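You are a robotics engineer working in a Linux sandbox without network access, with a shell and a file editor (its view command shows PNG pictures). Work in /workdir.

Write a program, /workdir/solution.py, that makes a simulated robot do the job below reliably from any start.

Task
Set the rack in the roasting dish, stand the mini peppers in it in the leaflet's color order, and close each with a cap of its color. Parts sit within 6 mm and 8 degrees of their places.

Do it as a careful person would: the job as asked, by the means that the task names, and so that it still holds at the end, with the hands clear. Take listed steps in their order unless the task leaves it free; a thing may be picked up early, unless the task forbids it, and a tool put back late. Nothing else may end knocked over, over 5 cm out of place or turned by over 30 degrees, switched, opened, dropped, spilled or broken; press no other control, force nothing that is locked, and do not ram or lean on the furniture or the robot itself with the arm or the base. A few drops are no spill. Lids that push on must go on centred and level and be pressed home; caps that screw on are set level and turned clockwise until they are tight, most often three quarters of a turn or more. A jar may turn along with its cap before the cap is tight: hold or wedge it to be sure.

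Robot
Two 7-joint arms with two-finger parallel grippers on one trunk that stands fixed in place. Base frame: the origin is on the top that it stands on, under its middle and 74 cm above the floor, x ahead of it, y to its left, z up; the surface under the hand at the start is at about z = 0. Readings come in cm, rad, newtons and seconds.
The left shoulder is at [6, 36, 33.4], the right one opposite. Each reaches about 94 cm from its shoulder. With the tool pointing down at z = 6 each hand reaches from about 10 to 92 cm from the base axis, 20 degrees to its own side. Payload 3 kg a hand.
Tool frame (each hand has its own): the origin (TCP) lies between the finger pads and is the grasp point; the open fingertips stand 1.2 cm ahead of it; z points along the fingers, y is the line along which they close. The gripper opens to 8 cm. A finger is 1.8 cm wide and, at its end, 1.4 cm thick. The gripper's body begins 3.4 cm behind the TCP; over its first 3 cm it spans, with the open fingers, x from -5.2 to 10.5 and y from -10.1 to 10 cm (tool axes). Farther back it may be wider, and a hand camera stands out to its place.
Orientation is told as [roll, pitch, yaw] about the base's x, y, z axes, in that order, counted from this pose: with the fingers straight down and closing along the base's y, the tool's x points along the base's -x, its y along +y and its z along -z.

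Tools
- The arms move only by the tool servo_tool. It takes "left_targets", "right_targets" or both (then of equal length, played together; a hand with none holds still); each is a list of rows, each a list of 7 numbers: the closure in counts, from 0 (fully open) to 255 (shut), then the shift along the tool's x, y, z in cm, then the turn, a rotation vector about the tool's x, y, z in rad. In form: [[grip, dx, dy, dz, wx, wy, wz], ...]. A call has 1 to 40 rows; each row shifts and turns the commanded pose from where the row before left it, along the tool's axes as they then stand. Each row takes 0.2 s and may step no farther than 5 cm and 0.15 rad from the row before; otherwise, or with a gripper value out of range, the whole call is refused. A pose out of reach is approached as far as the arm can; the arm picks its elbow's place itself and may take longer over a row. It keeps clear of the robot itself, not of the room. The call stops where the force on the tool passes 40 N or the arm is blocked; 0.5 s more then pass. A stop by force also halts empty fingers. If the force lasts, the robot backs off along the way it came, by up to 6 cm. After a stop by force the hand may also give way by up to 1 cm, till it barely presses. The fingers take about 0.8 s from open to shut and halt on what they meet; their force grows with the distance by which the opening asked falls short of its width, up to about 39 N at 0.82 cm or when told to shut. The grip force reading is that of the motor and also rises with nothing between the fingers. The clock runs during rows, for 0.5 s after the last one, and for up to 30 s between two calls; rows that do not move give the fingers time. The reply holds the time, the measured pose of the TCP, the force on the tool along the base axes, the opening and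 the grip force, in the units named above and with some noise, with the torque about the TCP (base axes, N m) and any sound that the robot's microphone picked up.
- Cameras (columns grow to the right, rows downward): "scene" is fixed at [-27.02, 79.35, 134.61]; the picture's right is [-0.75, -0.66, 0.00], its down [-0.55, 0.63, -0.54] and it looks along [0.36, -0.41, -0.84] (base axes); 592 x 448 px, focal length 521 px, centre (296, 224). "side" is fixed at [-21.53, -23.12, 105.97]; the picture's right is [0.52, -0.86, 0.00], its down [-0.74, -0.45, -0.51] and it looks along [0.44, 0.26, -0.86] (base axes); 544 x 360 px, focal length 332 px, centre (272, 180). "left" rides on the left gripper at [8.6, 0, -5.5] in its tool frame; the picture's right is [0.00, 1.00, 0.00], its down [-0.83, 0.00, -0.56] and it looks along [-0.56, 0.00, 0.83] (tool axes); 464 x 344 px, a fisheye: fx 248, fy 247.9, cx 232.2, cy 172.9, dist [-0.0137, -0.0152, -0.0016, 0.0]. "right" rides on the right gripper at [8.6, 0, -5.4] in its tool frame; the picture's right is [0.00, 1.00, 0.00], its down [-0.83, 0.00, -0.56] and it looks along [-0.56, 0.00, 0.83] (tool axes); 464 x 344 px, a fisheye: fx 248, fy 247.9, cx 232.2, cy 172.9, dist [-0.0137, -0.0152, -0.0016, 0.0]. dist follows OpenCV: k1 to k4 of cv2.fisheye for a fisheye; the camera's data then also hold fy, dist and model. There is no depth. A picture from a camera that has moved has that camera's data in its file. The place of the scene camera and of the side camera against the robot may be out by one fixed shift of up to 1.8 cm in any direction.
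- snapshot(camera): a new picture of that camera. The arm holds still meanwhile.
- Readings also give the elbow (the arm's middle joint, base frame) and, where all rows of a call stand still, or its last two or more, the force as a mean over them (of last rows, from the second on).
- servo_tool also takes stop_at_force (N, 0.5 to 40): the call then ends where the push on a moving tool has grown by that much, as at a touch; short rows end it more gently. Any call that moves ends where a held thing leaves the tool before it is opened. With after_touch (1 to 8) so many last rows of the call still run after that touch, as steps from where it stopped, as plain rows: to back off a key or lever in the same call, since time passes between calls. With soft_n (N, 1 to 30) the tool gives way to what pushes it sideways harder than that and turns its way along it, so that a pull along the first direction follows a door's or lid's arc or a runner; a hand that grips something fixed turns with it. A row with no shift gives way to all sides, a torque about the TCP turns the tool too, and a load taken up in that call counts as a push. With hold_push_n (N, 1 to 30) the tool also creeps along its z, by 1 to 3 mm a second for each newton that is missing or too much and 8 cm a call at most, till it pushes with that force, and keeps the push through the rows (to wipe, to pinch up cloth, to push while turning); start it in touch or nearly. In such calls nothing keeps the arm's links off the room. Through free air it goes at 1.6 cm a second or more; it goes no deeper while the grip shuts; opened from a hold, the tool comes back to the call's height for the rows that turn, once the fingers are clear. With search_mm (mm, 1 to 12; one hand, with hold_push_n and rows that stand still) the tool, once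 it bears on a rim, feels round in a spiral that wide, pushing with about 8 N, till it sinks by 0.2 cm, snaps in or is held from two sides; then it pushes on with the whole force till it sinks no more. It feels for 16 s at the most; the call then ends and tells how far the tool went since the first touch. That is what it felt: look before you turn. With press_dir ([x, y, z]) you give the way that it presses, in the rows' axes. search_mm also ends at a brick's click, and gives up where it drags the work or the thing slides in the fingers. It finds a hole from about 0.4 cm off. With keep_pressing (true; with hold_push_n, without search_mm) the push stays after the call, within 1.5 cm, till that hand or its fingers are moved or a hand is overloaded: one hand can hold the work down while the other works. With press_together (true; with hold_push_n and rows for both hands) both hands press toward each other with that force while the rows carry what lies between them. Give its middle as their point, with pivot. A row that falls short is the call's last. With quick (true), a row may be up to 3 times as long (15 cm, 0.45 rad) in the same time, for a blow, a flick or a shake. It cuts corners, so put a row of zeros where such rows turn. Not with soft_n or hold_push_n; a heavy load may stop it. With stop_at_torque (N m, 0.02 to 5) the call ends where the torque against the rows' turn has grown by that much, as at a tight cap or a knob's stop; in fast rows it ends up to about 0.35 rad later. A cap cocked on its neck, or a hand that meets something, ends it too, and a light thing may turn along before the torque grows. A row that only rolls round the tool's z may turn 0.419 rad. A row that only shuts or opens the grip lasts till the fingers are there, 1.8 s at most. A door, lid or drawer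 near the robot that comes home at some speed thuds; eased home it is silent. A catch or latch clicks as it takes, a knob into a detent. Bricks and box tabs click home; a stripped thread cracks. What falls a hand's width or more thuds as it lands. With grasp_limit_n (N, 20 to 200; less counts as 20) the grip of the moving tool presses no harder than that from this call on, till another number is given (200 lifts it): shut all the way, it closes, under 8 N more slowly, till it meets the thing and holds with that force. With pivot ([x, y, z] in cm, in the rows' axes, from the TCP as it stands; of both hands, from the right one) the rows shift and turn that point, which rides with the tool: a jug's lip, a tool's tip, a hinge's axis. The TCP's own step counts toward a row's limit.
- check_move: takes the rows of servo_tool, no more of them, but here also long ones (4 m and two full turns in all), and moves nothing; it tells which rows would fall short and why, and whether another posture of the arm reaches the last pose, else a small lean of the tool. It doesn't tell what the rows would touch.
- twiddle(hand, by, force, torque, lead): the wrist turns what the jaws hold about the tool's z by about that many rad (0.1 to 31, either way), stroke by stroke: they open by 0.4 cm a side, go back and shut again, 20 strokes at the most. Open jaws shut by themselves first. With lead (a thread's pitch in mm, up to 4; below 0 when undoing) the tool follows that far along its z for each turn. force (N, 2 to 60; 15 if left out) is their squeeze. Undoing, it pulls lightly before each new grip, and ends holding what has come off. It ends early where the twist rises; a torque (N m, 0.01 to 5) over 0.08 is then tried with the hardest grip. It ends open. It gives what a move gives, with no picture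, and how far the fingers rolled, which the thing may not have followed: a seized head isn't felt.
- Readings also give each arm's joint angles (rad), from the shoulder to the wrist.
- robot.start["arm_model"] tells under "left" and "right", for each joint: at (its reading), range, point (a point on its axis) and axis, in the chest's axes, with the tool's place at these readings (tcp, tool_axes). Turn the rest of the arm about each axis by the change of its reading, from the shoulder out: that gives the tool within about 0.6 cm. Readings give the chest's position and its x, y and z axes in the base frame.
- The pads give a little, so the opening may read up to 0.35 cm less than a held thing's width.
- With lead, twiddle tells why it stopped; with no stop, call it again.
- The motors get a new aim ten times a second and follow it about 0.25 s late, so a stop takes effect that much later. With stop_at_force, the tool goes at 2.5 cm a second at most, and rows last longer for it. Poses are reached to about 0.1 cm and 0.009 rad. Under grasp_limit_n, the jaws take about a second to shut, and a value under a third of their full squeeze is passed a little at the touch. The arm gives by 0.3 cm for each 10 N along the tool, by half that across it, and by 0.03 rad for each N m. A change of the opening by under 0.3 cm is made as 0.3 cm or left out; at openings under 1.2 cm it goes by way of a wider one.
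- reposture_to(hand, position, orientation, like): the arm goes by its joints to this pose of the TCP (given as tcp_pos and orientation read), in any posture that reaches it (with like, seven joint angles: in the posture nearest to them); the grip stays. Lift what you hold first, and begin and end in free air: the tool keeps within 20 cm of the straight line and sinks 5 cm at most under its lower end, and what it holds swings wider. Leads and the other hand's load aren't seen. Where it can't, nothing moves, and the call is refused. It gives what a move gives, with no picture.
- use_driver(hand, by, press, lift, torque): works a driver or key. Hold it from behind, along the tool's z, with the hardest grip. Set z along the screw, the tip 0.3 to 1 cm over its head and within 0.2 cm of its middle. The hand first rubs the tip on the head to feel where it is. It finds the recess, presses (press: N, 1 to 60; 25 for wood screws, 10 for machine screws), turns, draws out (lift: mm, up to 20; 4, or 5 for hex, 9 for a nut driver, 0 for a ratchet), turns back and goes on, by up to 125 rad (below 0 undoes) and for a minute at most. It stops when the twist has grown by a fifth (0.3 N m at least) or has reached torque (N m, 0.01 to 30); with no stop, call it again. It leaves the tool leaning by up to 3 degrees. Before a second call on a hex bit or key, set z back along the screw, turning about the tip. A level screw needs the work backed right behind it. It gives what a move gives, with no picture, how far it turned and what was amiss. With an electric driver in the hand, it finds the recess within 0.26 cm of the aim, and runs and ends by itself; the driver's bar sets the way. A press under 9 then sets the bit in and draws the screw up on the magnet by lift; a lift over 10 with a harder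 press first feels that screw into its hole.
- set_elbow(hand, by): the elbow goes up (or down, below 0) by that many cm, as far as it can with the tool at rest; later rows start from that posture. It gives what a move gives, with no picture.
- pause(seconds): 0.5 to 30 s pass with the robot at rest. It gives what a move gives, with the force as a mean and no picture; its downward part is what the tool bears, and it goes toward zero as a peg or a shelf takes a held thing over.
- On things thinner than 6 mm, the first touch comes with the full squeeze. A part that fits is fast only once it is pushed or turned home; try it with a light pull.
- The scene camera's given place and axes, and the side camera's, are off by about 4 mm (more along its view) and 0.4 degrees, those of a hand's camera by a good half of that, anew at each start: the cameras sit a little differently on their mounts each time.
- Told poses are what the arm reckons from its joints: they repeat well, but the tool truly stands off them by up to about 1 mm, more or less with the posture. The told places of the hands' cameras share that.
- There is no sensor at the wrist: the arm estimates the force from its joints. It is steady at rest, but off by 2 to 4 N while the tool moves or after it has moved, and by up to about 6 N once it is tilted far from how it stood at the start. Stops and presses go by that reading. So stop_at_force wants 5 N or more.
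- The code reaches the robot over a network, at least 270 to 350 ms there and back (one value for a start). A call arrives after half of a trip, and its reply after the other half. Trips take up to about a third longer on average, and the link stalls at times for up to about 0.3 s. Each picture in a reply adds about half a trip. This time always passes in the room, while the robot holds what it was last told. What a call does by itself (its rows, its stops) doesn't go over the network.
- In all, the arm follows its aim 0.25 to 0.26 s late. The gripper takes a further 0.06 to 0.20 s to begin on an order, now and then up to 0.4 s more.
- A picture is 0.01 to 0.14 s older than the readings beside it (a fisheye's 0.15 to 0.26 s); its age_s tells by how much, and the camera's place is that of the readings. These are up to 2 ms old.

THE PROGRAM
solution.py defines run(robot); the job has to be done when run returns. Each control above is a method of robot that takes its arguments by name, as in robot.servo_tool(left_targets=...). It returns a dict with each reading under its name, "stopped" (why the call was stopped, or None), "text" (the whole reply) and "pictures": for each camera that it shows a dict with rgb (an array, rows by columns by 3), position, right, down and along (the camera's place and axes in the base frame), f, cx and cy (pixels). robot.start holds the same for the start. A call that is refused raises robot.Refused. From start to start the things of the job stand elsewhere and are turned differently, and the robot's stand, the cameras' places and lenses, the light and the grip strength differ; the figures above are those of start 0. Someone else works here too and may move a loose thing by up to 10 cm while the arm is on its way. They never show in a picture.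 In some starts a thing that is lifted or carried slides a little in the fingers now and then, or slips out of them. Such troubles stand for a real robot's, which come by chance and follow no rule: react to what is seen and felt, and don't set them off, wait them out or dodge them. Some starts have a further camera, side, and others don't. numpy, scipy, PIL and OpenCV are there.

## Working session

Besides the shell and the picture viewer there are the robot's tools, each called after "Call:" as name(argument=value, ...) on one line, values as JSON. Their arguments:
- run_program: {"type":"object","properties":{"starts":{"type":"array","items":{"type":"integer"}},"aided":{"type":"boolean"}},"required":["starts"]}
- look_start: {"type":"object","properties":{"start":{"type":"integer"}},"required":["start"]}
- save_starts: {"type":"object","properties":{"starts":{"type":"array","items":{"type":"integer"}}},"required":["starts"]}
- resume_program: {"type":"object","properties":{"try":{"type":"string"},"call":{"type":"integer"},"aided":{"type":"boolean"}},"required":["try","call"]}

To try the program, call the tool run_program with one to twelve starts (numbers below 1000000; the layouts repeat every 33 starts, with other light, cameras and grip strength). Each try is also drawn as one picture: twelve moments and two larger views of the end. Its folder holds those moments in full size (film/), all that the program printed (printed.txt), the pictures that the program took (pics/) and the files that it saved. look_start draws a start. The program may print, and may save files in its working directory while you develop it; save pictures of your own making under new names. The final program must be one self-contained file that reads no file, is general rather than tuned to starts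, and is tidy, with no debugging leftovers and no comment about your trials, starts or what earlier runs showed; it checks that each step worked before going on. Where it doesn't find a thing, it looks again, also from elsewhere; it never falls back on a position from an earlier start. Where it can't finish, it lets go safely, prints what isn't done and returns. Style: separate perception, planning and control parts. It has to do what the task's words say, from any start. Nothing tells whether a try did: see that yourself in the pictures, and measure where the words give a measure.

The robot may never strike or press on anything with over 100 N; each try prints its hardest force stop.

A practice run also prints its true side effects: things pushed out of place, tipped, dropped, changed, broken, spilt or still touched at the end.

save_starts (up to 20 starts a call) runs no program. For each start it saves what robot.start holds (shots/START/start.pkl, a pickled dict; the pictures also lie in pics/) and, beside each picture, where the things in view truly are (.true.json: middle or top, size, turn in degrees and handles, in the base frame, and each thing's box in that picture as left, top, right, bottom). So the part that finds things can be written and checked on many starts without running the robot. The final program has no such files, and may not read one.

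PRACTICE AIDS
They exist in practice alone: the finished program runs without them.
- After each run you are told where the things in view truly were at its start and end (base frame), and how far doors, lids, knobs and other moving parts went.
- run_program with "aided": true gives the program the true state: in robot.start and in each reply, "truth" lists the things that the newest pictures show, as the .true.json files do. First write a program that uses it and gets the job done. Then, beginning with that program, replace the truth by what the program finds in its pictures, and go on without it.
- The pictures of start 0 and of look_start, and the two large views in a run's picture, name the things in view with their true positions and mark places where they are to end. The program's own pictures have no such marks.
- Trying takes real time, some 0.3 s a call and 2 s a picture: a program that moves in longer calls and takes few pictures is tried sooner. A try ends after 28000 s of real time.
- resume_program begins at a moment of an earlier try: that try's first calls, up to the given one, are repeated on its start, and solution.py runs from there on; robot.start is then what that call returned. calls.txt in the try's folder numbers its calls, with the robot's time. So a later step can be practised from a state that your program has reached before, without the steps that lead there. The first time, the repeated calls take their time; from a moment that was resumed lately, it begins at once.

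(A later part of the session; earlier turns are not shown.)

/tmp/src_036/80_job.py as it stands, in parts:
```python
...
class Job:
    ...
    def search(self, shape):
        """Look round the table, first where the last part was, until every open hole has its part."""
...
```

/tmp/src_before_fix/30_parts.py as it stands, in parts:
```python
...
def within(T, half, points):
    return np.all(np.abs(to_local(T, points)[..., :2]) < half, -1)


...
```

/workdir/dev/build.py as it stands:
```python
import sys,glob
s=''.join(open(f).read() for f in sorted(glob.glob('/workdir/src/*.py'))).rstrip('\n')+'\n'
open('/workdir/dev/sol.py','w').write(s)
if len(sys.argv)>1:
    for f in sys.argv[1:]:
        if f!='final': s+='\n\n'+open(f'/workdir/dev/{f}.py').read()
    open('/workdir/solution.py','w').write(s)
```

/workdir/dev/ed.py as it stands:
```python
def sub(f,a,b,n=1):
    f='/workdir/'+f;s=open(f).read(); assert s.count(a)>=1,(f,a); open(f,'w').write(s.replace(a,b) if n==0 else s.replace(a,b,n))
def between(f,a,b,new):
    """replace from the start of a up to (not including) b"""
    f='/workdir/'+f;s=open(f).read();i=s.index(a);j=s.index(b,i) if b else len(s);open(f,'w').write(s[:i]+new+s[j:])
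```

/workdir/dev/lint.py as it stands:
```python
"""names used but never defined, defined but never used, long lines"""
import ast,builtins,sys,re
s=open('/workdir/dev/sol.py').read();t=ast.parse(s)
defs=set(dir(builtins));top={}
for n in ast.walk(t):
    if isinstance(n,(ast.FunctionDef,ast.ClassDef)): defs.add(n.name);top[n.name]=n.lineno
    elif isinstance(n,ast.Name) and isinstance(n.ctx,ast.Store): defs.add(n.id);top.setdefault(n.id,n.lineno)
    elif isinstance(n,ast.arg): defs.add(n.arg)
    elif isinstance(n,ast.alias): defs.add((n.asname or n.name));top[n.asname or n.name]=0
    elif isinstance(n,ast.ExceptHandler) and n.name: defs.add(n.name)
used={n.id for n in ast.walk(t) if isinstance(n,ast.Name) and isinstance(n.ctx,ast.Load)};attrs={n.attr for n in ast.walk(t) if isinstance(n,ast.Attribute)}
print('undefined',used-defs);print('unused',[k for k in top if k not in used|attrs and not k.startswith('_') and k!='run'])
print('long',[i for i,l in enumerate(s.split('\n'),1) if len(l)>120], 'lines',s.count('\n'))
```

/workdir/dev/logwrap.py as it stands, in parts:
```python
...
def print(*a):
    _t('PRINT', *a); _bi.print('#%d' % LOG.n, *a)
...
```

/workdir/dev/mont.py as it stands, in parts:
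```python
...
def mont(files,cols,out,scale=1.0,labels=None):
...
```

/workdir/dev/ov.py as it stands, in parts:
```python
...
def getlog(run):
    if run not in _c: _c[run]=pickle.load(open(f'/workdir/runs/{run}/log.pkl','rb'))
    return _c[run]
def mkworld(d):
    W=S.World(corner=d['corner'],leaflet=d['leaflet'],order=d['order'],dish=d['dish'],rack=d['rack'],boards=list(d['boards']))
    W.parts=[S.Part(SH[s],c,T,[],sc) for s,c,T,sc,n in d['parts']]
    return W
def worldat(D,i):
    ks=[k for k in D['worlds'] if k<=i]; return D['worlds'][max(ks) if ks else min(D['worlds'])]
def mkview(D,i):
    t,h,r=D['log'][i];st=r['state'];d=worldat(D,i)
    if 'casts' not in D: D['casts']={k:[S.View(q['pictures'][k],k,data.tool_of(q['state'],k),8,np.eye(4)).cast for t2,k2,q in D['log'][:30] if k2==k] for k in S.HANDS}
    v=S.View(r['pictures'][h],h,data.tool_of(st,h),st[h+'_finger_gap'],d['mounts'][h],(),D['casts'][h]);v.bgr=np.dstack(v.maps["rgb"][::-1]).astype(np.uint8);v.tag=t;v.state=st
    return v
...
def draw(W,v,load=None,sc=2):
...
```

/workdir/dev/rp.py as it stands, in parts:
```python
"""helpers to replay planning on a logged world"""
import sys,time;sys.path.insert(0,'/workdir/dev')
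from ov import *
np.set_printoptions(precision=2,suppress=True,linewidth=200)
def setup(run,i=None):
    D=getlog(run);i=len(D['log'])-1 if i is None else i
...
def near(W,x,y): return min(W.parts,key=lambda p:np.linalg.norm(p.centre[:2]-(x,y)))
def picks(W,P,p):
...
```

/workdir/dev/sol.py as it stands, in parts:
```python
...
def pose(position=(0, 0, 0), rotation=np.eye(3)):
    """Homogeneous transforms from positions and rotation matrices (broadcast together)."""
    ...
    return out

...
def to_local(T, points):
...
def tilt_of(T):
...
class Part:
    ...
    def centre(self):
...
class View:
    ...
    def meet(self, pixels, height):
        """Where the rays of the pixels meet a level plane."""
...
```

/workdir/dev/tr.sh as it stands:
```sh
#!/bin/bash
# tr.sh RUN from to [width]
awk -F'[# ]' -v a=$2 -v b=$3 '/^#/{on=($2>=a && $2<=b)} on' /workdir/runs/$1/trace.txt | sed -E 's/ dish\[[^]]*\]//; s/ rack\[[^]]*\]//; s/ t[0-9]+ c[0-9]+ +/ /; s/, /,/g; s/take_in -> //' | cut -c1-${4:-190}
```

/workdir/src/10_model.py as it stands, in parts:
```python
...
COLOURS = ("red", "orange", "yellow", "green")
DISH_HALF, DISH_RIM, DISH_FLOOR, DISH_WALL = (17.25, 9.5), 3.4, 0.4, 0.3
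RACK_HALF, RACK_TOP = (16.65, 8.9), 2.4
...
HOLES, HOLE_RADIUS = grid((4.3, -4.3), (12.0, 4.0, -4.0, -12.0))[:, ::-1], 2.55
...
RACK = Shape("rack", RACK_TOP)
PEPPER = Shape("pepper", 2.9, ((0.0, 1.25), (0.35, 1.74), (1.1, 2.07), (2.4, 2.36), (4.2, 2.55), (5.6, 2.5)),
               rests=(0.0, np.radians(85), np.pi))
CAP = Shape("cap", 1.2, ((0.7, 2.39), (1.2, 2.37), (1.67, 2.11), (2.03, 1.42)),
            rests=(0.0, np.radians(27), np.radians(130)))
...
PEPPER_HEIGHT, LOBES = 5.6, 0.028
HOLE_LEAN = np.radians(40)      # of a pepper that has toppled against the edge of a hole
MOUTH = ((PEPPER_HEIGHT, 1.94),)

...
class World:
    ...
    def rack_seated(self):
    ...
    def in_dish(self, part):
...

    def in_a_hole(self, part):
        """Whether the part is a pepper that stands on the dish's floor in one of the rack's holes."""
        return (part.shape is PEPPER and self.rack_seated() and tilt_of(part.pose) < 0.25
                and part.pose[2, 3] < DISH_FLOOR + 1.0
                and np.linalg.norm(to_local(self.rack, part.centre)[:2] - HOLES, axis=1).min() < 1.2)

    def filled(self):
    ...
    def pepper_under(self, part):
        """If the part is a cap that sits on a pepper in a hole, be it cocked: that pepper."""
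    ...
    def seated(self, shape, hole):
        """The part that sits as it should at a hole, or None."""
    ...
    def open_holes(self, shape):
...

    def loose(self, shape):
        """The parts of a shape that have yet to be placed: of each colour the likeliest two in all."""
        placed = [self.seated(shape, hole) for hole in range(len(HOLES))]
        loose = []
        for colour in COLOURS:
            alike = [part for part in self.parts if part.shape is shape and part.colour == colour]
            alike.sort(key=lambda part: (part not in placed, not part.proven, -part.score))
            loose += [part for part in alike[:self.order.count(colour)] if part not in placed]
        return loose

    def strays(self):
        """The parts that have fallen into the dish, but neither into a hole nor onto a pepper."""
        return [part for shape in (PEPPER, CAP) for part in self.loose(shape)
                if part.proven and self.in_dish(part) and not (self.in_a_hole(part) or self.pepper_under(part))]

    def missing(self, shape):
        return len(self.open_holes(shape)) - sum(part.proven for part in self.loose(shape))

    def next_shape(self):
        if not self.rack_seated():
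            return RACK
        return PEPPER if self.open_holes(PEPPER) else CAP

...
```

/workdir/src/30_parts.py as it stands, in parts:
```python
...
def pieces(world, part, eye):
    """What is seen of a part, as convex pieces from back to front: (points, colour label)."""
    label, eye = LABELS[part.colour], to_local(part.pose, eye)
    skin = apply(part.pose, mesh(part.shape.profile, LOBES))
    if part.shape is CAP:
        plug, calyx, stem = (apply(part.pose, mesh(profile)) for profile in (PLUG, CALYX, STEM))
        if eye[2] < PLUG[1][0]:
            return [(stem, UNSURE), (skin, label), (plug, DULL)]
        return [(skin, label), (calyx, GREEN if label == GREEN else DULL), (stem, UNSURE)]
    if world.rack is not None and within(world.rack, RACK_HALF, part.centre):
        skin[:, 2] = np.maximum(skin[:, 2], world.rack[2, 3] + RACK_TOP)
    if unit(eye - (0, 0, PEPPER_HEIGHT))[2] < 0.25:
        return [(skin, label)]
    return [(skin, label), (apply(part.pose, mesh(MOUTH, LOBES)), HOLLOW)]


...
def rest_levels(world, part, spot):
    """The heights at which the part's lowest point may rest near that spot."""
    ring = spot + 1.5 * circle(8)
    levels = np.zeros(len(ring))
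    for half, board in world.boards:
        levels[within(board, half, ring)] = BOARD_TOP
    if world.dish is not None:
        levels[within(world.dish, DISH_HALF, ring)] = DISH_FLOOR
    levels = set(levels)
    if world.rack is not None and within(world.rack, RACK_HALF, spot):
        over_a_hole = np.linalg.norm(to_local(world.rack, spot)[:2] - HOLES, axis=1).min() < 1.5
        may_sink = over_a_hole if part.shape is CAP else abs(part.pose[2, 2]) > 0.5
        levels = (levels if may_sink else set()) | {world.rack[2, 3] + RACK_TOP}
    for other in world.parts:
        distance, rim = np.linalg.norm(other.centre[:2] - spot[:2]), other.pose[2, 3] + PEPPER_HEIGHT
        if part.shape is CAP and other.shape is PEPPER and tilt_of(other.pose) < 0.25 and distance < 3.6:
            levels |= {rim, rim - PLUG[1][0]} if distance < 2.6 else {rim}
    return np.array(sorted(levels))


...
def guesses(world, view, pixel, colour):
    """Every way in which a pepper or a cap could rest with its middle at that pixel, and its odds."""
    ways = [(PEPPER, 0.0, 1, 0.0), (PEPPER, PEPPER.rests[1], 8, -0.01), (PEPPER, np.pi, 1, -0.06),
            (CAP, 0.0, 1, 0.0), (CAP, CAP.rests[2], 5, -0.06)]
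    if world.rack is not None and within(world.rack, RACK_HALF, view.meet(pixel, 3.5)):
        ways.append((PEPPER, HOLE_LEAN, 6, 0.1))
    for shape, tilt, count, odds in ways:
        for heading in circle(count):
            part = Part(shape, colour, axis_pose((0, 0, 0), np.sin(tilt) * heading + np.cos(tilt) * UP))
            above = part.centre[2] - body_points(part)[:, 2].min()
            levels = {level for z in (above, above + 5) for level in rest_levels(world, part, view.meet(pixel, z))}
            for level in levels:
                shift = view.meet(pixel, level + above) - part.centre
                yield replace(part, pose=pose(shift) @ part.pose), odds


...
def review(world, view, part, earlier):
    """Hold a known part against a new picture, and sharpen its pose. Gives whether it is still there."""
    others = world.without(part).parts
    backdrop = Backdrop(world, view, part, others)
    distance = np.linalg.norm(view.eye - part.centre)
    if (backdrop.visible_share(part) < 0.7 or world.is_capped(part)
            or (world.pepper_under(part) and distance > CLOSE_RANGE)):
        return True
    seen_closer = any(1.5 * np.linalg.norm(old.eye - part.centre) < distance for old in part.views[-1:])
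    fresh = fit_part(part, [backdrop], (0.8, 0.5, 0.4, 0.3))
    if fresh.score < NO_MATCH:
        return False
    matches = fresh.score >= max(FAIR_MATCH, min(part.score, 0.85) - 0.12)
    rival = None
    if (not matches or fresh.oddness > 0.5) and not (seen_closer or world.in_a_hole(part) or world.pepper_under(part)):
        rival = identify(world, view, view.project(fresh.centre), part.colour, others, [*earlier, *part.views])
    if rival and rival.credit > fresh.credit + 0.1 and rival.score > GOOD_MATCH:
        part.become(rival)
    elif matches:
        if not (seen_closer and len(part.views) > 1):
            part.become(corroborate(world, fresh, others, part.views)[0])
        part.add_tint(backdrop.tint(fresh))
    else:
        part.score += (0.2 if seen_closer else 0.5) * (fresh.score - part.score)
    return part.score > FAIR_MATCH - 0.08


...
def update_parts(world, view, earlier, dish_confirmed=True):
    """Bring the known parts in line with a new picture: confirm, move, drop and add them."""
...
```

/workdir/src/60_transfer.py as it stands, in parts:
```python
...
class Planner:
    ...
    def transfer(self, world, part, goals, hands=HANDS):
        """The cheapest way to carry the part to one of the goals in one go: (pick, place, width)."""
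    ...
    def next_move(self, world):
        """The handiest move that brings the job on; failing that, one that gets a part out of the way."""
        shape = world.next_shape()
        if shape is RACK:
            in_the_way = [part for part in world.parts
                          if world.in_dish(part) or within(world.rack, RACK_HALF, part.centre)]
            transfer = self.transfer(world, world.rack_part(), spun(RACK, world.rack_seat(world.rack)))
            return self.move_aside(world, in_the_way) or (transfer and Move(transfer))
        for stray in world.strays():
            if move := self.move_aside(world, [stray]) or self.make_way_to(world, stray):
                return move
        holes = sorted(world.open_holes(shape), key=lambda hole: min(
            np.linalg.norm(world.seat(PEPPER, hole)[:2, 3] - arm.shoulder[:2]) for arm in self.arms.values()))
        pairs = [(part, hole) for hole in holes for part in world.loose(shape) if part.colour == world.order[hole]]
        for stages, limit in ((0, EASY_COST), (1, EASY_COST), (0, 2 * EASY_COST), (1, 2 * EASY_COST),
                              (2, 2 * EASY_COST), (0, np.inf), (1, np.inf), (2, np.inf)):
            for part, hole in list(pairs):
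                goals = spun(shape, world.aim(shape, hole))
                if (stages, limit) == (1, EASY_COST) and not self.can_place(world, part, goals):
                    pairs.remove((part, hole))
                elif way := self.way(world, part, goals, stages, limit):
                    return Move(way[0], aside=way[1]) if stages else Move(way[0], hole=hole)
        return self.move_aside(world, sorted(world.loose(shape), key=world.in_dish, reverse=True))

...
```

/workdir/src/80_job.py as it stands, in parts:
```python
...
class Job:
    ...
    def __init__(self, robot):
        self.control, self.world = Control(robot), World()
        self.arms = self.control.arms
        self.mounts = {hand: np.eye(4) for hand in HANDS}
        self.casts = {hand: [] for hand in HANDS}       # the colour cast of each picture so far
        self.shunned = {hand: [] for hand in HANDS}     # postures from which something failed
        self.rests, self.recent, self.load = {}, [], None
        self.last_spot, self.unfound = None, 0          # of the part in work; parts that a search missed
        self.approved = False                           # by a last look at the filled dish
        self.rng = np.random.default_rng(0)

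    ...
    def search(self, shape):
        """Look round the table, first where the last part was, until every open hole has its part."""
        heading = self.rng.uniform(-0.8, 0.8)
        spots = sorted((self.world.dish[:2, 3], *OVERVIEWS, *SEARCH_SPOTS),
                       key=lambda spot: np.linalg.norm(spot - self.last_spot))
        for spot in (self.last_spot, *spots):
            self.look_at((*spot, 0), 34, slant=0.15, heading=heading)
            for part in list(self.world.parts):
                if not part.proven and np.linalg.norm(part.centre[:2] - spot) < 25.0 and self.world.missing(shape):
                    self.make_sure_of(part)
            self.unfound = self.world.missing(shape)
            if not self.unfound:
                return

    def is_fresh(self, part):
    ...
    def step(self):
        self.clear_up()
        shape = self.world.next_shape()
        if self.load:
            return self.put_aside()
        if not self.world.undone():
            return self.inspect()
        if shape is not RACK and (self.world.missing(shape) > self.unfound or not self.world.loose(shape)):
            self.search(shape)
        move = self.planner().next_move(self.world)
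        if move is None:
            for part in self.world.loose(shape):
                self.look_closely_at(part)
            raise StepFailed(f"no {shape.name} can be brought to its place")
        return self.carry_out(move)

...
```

View /workdir/view/a.png

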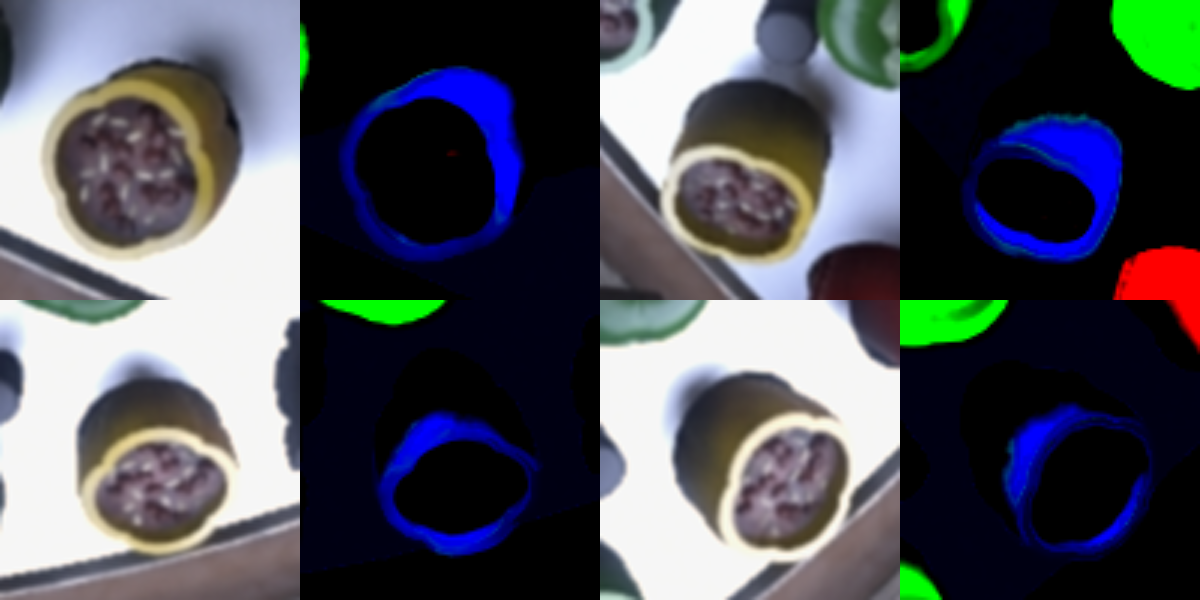

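```bash
cd /workdir/dev; export OMP_NUM_THREADS=1; cat > q.py <<'E'
from rp import *
from ov import draw
D=getlog('037_start288');ims=[]
for i in (80,81,82,83,101,102):
    W=mkworld(worldat(D,i));ims.append(draw(W,mkview(D,i)))
    print(i,[(str(p),p.centre.round(1).tolist(),int(np.degrees(S.tilt_of(p.pose))),round(float(p.score),2)) for p in W.parts if np.linalg.norm(p.centre[:2]-(29.7,13.8))<3])
st=D['log'][81][2]['state'];print([t for t in (st.get('truth') or D['log'][81][2].get('truth')) if t['name']=='green pepper cap'])
D=getlog('037_start278');n=len(D['log'])
for i in (n-8,n-3,n-1):
    W=mkworld(worldat(D,i));ims.append(draw(W,mkview(D,i)))
W,P=setup('037_start278');p=near(W,20.7,27.7);print(p.score,np.degrees(S.tilt_of(p.pose)));picks(W,P,p)
mont(ims,3,'/workdir/view/a.png',0.5,['']*len(ims))
E
python3 q.py; bash tr.sh 037_start278 370 413 200 | grep -v -E "repos|servo" | head -30
```

```text
80 [('green cap', [29.9, 14.5, 4.0], 0, 0.87)]
81 []
82 [('green pepper', [29.6, 14.1, 3.4], 46, 0.9)]
83 [('green pepper', [29.6, 14.1, 3.4], 46, 0.9)]
101 [('green pepper', [29.6, 14.1, 3.4], 46, 0.9)]
102 [('green pepper', [29.6, 14.1, 3.4], 46, 0.9)]
[{'name': 'green pepper cap', 'centre': [26.0, 20.9, 7.3], 'size': [4.9, 4.9, 3.9], 'yaw': -38.0, 'tilt': 0, 'foot_top_z': [5.4, 9.3]}, {'name': 'green pepper cap', 'centre': [29.7, 13.8, 5.5], 'size': [4.9, 4.9, 3.9], 'yaw': 13.0, 'tilt': 52, 'foot_top_z': [1.7, 9.4]}]
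0.9854329156024509 129.84025063131293
green cap [20.26 27.39  2.08] [ 0.63  0.44 -0.64]
   left 4.6 0 None
   right 4.6 0 None
#370 release orange cap c[37.22,6.34,6.87] tilt0 s0.82 v1
#373 pic82 11P 8C
#377 pic83 11P 8C
#377 PRINT Trying again: no cap can be brought to its place.
#379 pic84 11P 8C
#381 pic85 11P 8C
#383 pic86 11P 8C
#383 next_move -> green cap hole None cost 17.0
#390 pic87 11P 8C
#390 PRINT Trying again: the green cap can't be taken as it lies.
#396 pic88 11P 8C
#396 PRINT Trying again: no cap can be brought to its place.
#397 pic89 11P 8C
#398 pic90 11P 8C
#399 pic91 11P 8C
#400 pic92 11P 8C
#401 pic93 11P 8C
#402 pic94 11P 8C
#403 pic95 11P 8C
#404 pic96 11P 8C
#405 pic97 11P 8C
#406 pic98 11P 8C
#407 pic99 11P 8C
#408 pic100 11P 8C
#409 pic101 11P 8C
#410 pic102 11P 8C
#410 stand_back 
   yellow pepper c[11.15,95.39,2.53] tilt86 s0.77 v2 UNPROVEN
   yellow pepper c[3.85,91.88,2.44] tilt84 s0.82 v1 UNPROVEN
   yellow pepper c[1.67,84.43,2.56] tilt85 s0.87 v1 UNPROVEN
```

View /workdir/view/a.png

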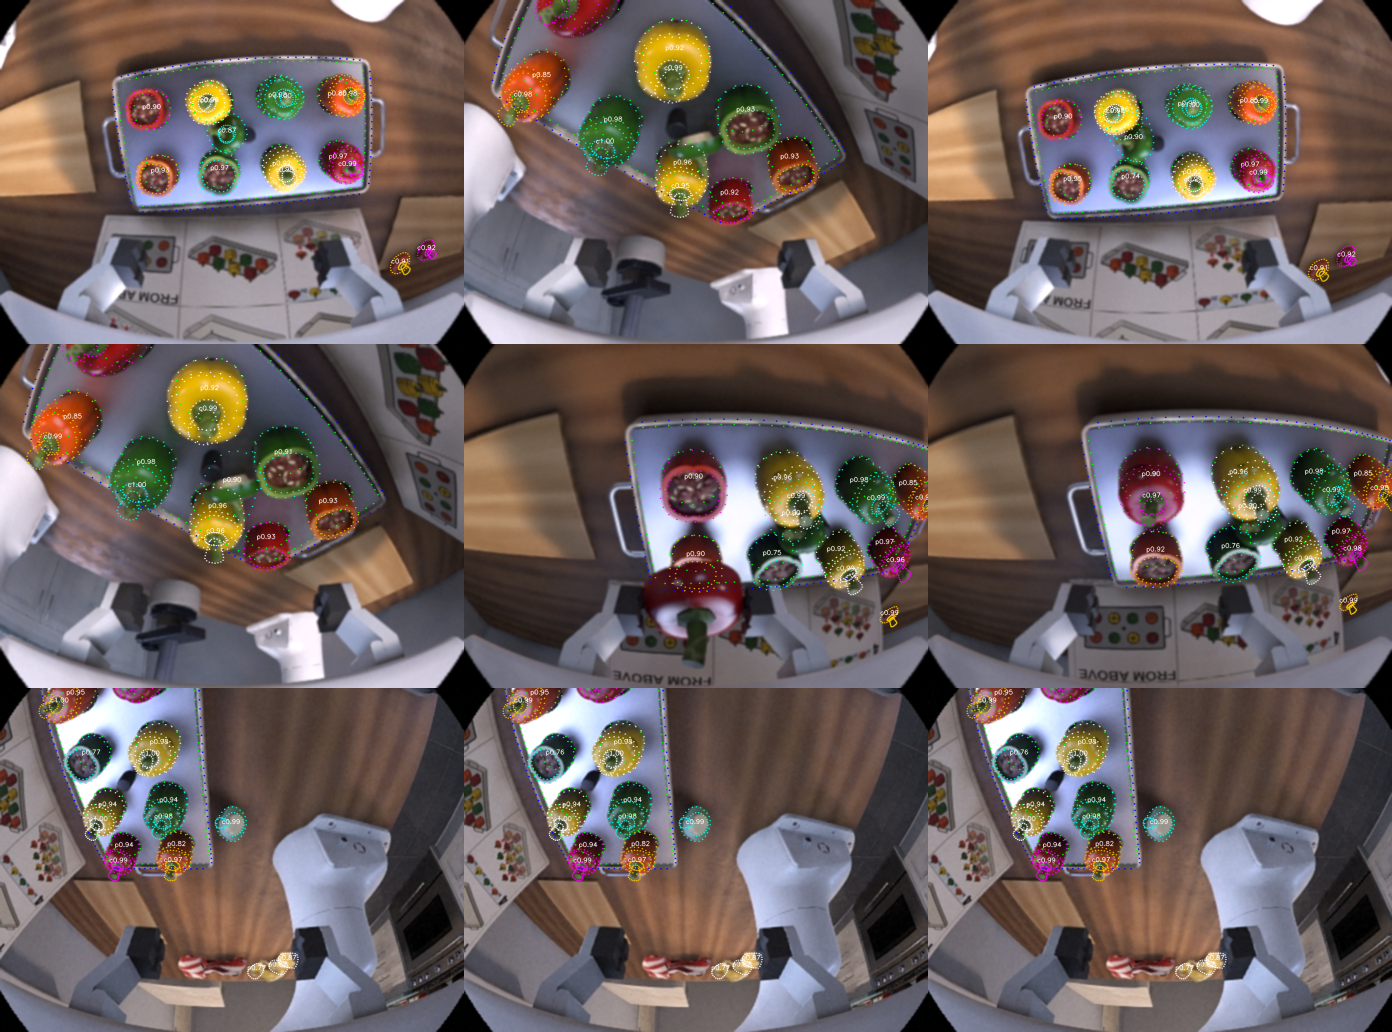

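```bash
cd /workdir/dev; export OMP_NUM_THREADS=1; cat > x.py <<'E'
from ed import *
sub('src/10_model.py','''HOLE_LEAN = np.radians(40)      # of a pepper that has toppled against the edge of a hole
''','''PEPPER_LEAN, CAP_LEAN = 0.7, 0.9    # of one that has toppled against the edge of a hole, or between peppers
''')
sub('src/10_model.py','''    def in_a_hole(self, part):
        """Whether the part is a pepper that stands on the dish's floor in one of the rack's holes."""
        return (part.shape is PEPPER and self.rack_seated() and tilt_of(part.pose) < 0.25
                and part.pose[2, 3] < DISH_FLOOR + 1.0
                and np.linalg.norm(to_local(self.rack, part.centre)[:2] - HOLES, axis=1).min() < 1.2)
''','''    def over_the_rack(self, point):
        return self.rack is not None and within(self.rack, RACK_HALF, point)

    def over_a_hole(self, point, play=1.5):
        return np.linalg.norm(to_local(self.rack, point)[:2] - HOLES, axis=1).min() < play

    def in_a_hole(self, part):
        """Whether the part is a pepper that stands on the dish's floor in one of the rack's holes."""
        return (part.shape is PEPPER and self.rack_seated() and tilt_of(part.pose) < 0.25
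                and part.pose[2, 3] < DISH_FLOOR + 1.0 and self.over_a_hole(part.centre, 1.2))
''')
between('src/10_model.py','    def loose(self, shape):','    def next_shape','''    def loose(self, shape):
        """The proven parts of a shape that have yet to be placed: of each colour the likeliest two in all."""
        placed = [self.seated(shape, hole) for hole in range(len(HOLES))]
        loose = []
        for colour in COLOURS:
            alike = [part for part in self.parts if part.shape is shape and part.colour == colour]
            alike.sort(key=lambda part: (part not in placed, not part.proven, -part.score))
            loose += [part for part in alike[:self.order.count(colour)] if part.proven and part not in placed]
        return loose

    def strays(self):
        """The parts that have fallen into the dish, but neither into a hole nor onto a pepper."""
        return [part for shape in (PEPPER, CAP) for part in self.loose(shape)
                if self.in_dish(part) and not (self.in_a_hole(part) or self.pepper_under(part))]

    def missing(self, shape):
        return len(self.open_holes(shape)) - len(self.loose(shape))

''')
sub('src/30_parts.py','''    if world.rack is not None and within(world.rack, RACK_HALF, part.centre):
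        skin''','''    if world.over_the_rack(part.centre):
        skin''')
sub('src/30_parts.py','''    if world.rack is not None and within(world.rack, RACK_HALF, spot):
        over_a_hole = np.linalg.norm(to_local(world.rack, spot)[:2] - HOLES, axis=1).min() < 1.5
        may_sink = over_a_hole if part.shape is CAP else abs(part.pose[2, 2]) > 0.5
''','''    if world.over_the_rack(spot):
        may_sink = world.over_a_hole(spot) if part.shape is CAP else abs(part.pose[2, 2]) > 0.5
''')
sub('src/30_parts.py','''    if world.rack is not None and within(world.rack, RACK_HALF, view.meet(pixel, 3.5)):
        ways.append((PEPPER, HOLE_LEAN, 6, 0.1))
''','''    if world.over_the_rack(spot := view.meet(pixel, 4.5)):
        ways.append((PEPPER, PEPPER_LEAN, 6, 0.1) if world.over_a_hole(spot, 2.5) else (CAP, CAP_LEAN, 6, 0.1))
''')
sub('src/30_parts.py','''        part.score += (0.2 if seen_closer else 0.5) * (fresh.score - part.score)''','''        part.score += (0.2 if seen_closer or world.in_a_hole(part) else 0.5) * (fresh.score - part.score)''')
sub('src/60_transfer.py','''            in_the_way = [part for part in world.parts
                          if world.in_dish(part) or within(world.rack, RACK_HALF, part.centre)]
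''','''            in_the_way = [part for part in world.parts if world.in_dish(part) or world.over_the_rack(part.centre)]
''')
sub('src/80_job.py','''        self.last_spot, self.unfound = None, 0          # of the part in work; parts that a search missed
''','''        self.last_spot = None                           # of the part in work
        self.unfound = {PEPPER: 0, CAP: 0}              # how many the last search has missed
''')
sub('src/80_job.py','''        """Look round the table, first where the last part was, until every open hole has its part."""
        heading = self.rng.uniform(-0.8, 0.8)
''','''        """Look round the table, first where the last part was, until every open hole has its part."""
        heading = self.rng.uniform(-0.8, 0.8)
''')
sub('src/80_job.py','''            self.unfound = self.world.missing(shape)
            if not self.unfound:
                return
''','''            if not self.world.missing(shape):
                return
''')
sub('src/80_job.py','''        if shape is not RACK and (self.world.missing(shape) > self.unfound or not self.world.loose(shape)):
            self.search(shape)
''','''        if shape is not RACK:
            if self.world.missing(shape) > self.unfound[shape] or not self.world.loose(shape):
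                self.search(shape)
            self.unfound[shape] = self.world.missing(shape)
''')
E
python3 x.py; cd ..; grep -n "within(world.rack\|within(self.rack" src/*.py; python3 dev/build.py; python3 dev/lint.py; cd dev; cat > q.py <<'E'
from rp import *
for run,xy,i0,idx in (('036_start281',(21.2,7.7),49,(49,50,51,52)),('037_start288',(29.7,13.8),80,(80,81,82,83,84,101,102))):
    D=getlog(run);W,P=setup(run,i0)
    W.parts=[p for p in W.parts if np.linalg.norm(p.centre[:2]-xy)>3]
    rec=[]
    for i in idx:
        v=mkview(D,i);t=time.process_time();S.update_parts(W,v,rec);rec=rec[-3:]+[v]
        p=near(W,*xy);print(run,i,p,p.centre,np.degrees(S.tilt_of(p.pose)).round(),p.pose[:3,2],round(p.score,2),p.proven,len(p.views),'%.1fs'%(time.process_time()-t))
    picks(W,P,p)
    m=P.next_move(W);print(m and (str(m.transfer.part),m.hole,m.transfer.cost))
E
python3 q.py; cat ../src/35_eyes.py
```

```text
src/10_model.py:110:        return self.rack is not None and within(self.rack, RACK_HALF, point)
undefined set()
unused []
long [] lines 2625
036_start281 49 orange pepper [21.07  7.76  3.53] 40.0 [-0.48 -0.43  0.76] 0.98 False 1 0.4s
036_start281 50 orange pepper [21.11  7.79  3.45] 41.0 [-0.5  -0.43  0.75] 0.98 True 2 0.5s
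036_start281 51 orange pepper [21.11  7.79  3.45] 41.0 [-0.5  -0.43  0.75] 0.98 True 2 0.3s
036_start281 52 orange pepper [21.11  7.79  3.45] 41.0 [-0.5  -0.43  0.75] 0.98 True 2 0.2s
orange pepper [21.11  7.79  3.45] [-0.5  -0.43  0.75]
   left 4.9 26 (np.float64(1.8), array([-0.12, -0.1 , -0.99]), array([-0.65,  0.76,  0.  ]), 7.300000000000001)
   left 5.6 0 None
   right 4.9 29 (np.float64(2.1), array([-0.12, -0.1 , -0.99]), array([-0.65,  0.76,  0.  ]), 7.300000000000001)
   right 5.6 0 None
('orange pepper', None, np.float64(4.5400438513438885))
037_start288 80 green cap [29.83 14.42  4.43] 27.0 [ 0.22 -0.4   0.89] 0.91 False 1 0.3s
037_start288 81 green cap [29.95 14.5   5.19] 50.0 [-0.37 -0.67  0.64] 0.98 True 2 0.6s
037_start288 82 green cap [29.9  14.53  5.19] 50.0 [-0.38 -0.67  0.64] 0.94 True 2 0.5s
037_start288 83 green cap [29.91 14.51  5.17] 49.0 [-0.37 -0.66  0.66] 0.95 True 2 0.7s
037_start288 84 green cap [30.   14.58  5.24] 51.0 [-0.39 -0.68  0.63] 0.92 True 3 0.8s
037_start288 101 green cap [30.   14.58  5.24] 51.0 [-0.39 -0.68  0.63] 0.92 True 3 0.7s
037_start288 102 green cap [30.   14.58  5.24] 51.0 [-0.39 -0.68  0.63] 0.92 True 3 0.4s
green cap [30.   14.58  5.24] [-0.39 -0.68  0.63]
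   left 4.6 0 None
   right 4.6 0 None
('green cap', None, np.float64(16.377726859939457))
# ----------------------------------------------------------------------------------------------
# Perception: keeping the world up to date
# ----------------------------------------------------------------------------------------------

FAIR_SUPPORT, GOOD_SUPPORT, FAIR_LIKENESS = 0.4, 0.5, 0.6
STAYS_PUT = springs((0.2, 0.2, 1e-3), (1e-4, 1e-4, 0.015))
ANYHOW = springs((5.0, 5.0, 2.0), (0.15, 0.15, 0.3))


def table_spots(yaws):
    return grid(np.arange(10, 72, 2), np.arange(-64, 92, 2), np.radians(yaws))


def find_furnishings(world, views):
    """Look for whichever of rack, dish, walls, leaflet and boards is still unknown."""
    def if_likely(outline, T):
        return T if T is not None and likeness(outline, views, T) > FAIR_LIKENESS else None

    any_way = table_spots(np.arange(-180, 0, 7.5))
    if world.rack is None:
        world.rack = if_likely(RACK_EDGES, locate(RACK_EDGES, views, any_way))
    if world.dish is None:
        dish = locate(DISH_EDGES, views, clear_of([world.rack], any_way))
        world.dish = None if dish is None else if_likely(DISH_EDGES, best_lengthwise(views, dish))
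    world.corner = find_corner(views)
    if world.leaflet is None:
        spots = table_spots(np.arange(-45, 46, 7.5))
        spots = spots[(spots[:, 0] > 26) & (spots[:, 0] < world.corner[0] - 10)]
        world.leaflet = if_likely(SHEET_EDGES, locate(SHEET_EDGES, views, spots))
    while world.rack is not None and world.dish is not None:
        spots = clear_of([world.rack, world.dish, *dict(world.boards).values()], any_way)
        found = {half: if_likely(outline, locate(outline, views, spots))
                 for half, outline in BOARD_EDGES.items() if half not in dict(world.boards)}
        found = [(half, T) for half, T in found.items() if T is not None]
        if not found:
            break
        world.boards.append(max(found, key=lambda board: likeness(BOARD_EDGES[board[0]], views, board[1])))


def sighting(outline, view, T, enough):
    """The pose as a new picture sharpens it, and whether the picture confirms it (None: can't tell)."""
    distance = np.linalg.norm(T[:3, 3] - view.eye)
    if distance > 48.0 or tally(outline, [view], T)[1] < 25:
        return T, None
    sharper = refine_outline(outline, [view], T, STAYS_PUT, (0.6, 0.4, 0.3))
    hits, in_sight = tally(outline, [view], sharper, clarity=0.5)
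    if hits < enough * in_sight:
        return T, False if distance < 40.0 else None
    return sharper if distance < 40.0 else T, True


def update_furnishings(world, view):
    """Sharpen dish and rack by a picture, or doubt them. Gives whether it shows the dish unmoved."""
    mark(view, view.crowded, world, world.parts)
    seated, verdicts = world.rack_seated(), {}
    if world.rack is not None:
        rack, verdicts["rack"] = sighting(RACK_EDGES_IN_DISH if seated else RACK_EDGES_ANYWHERE, view, world.rack, 0.8)
        if seated:
            world.dish = rack @ np.linalg.inv(world.rack) @ world.dish
        world.rack = rack
    dish, verdicts["dish"] = sighting(DISH_EDGES, view, world.dish, 0.55)
    if not world.filled():
        world.dish = dish
    if seated and verdicts["rack"]:
        return True
    world.doubts |= {name for name, verdict in verdicts.items() if verdict is False}
    return bool(verdicts["dish"])


def spots_round(T):
    shifts = np.arange(-12, 13, 1.5)
    return grid(shifts, shifts, np.radians(np.arange(-30, 31, 6))) + (*T[:2, 3], yaw_of(T))


def shift_between(T, other):
    """About how far the ends of a long thing lie apart at two poses."""
    return np.linalg.norm(difference(T, other) * (1, 1, 1, 15, 15, 15))


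def find_dish_again(world, view):
    """Find the dish near its last place; what is in it has gone along. Gives whether it had stayed."""
    view.crowded[:] = 0
    stayed = refine_outline(DISH_EDGES, [view], world.dish, STAYS_PUT, (0.6, 0.4, 0.3))
    dish = locate(DISH_EDGES, [view], spots_round(world.dish))
    dish = best_lengthwise([view], stayed if dish is None else dish)
    if dish_merit([view], dish) < dish_merit([view], stayed) + 0.15:
        dish = stayed
    if support(DISH_EDGES, [view], dish) < FAIR_SUPPORT:
        return False
    moved, move = shift_between(dish, world.dish) > 0.6, dish @ np.linalg.inv(world.dish)
    if moved:
        world.rack = move @ world.rack if world.rack_seated() else world.rack
        for part in filter(world.in_dish, world.parts):
            part.pose, part.views = move @ part.pose, []
    if moved or not world.filled():
        world.dish = dish
    return not moved


def find_rack_again(world, view):
    """Find the rack near its last place, be it on something. Gives whether it had stayed."""
    if world.filled():
        return find_dish_again(world, view)
    x, y, yaw = *world.rack[:2, 3], yaw_of(world.rack)
    starts = [world.rack, locate(RACK_EDGES, [view], spots_round(world.rack)), world.rack_seat(world.rack)]
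    starts += [flat_pose(x + dx, y + dy, yaw, z) for dx, dy, z in grid((-2, 0, 2), (-2, 0, 2), (0.5, 3.0))]
    fits = [refine_outline(RACK_EDGES_ANYWHERE, [view], T, ANYHOW, (1.5, 1.5, 1.0, 0.7, 0.5, 0.3))
            for T in starts if T is not None]
    rack = max(fits, key=partial(support, RACK_EDGES_ANYWHERE, [view]))
    if support(RACK_EDGES_ANYWHERE, [view], rack) < GOOD_SUPPORT:
        return False
    if tilt_of(rack) < 0.03 and rack[2, 3] < 0.9:
        level = DISH_FLOOR * within(world.dish, (2.0, 2.0), rack[:3, 3])
        rack = refine_outline(RACK_EDGES_ANYWHERE, [view], flat_pose(*rack[:2, 3], yaw_of(rack), level))
    moved, world.rack = shift_between(rack, world.rack) > 0.8, rack
    return not moved


def find_in_hand(world, view, part):
    """A carried part as the picture of the hand that holds it shows it; it may have slid or swung."""
    if part.shape is RACK:
        stiffness = springs((0.4, 0.4, 0.4), (0.05, 0.05, 0.1))

        def fit(start):
            T = refine_outline(RACK_EDGES_ANYWHERE, [view], start, stiffness, (1.0, 0.7, 0.5, 0.3, 0.2, 0.2))
            return replace(part, pose=T, score=support(RACK_EDGES_ANYWHERE, [view], T))

        return best_after_slides(fit, view.tool, part.pose, (0, 0.6), (0, -0.12, 0.12), enough=0.8)

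    stiffness = springs((0.3, 0.1, 0.3), (0.1, 0.25, 0.1), view.tool[:3, :3])
    spin = np.r_[0, 0, 0, part.pose[:3, 2]]
    stiffness -= 0.98 * np.outer(stiffness @ spin, stiffness @ spin) / (spin @ stiffness @ spin)
    backdrop = Backdrop(replace(world, rack=None), view, part, world.parts)

    def fit(start):
        reaches = (0.8, 0.6, 0.4, 0.3, 0.2, 0.2)
        return fit_part(replace(part, pose=start), [backdrop], reaches, lambda _: start, stiffness)

    drops = (0, 0.7, 1.4, 2.1) if part.shape is PEPPER else (0, 0.5)
    seen = best_after_slides(fit, view.tool, part.pose, drops, (0, -0.3, 0.3), enough=0.9)
    seen.add_tint(backdrop.tint(seen) * (seen.score > FAIR_MATCH))
    return seen


def best_after_slides(fit, tool, T, drops, swings, enough):
    """The fit from a held pose or, if clearly better, from where a slide in the fingers would leave it."""
    best = None
    for swing, drop in grid(swings, drops):
        seen = fit(raised(tool @ pose(rotation=turn((0, 1, 0), swing)) @ np.linalg.inv(tool) @ T, -drop))
        if best is None or seen.score > best.score + 0.05:
            best = seen
        if best.score > enough:
            break
    return best


def clings(world, view, part):
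    """Whether a part that was let go is still where the hand held it, on one finger or the other."""
    backdrop = Backdrop(replace(world, rack=None), view, part, [])
    return part.shape is not RACK and any(
        backdrop.match(replace(part, pose=pose(side * view.tool[:3, 1]) @ part.pose)) > 0.6 for side in (-0.6, 0, 0.6))


def mark_carried(view, part):
    """Rule the carried part out of a picture, so that it isn't taken for something on the table."""
    points = grid(*[(-half - 0.3, half + 0.3) for half in RACK_HALF], (0, RACK_TOP))
    if part.shape is RACK:
        points = apply(part.pose, np.linspace(points[:, None], points[None], 9).reshape(-1, 3))
    else:
        points = part.centre + 1.15 * (body_points(part) - part.centre)
    if view.faces(part.centre):
        view.fill(view.carried, points, 1)
```

```bash
cd /workdir; export OMP_NUM_THREADS=1; python3 dev/build.py logwrap drop; python3 dev/lint.py; rm -rf runs/02[0-7]_*/pics 2>/dev/null; df -h /workdir | tail -1
```

```text
undefined set()
unused []
long [] lines 2625
/dev/vda        252G   16G   66G  19% /
```

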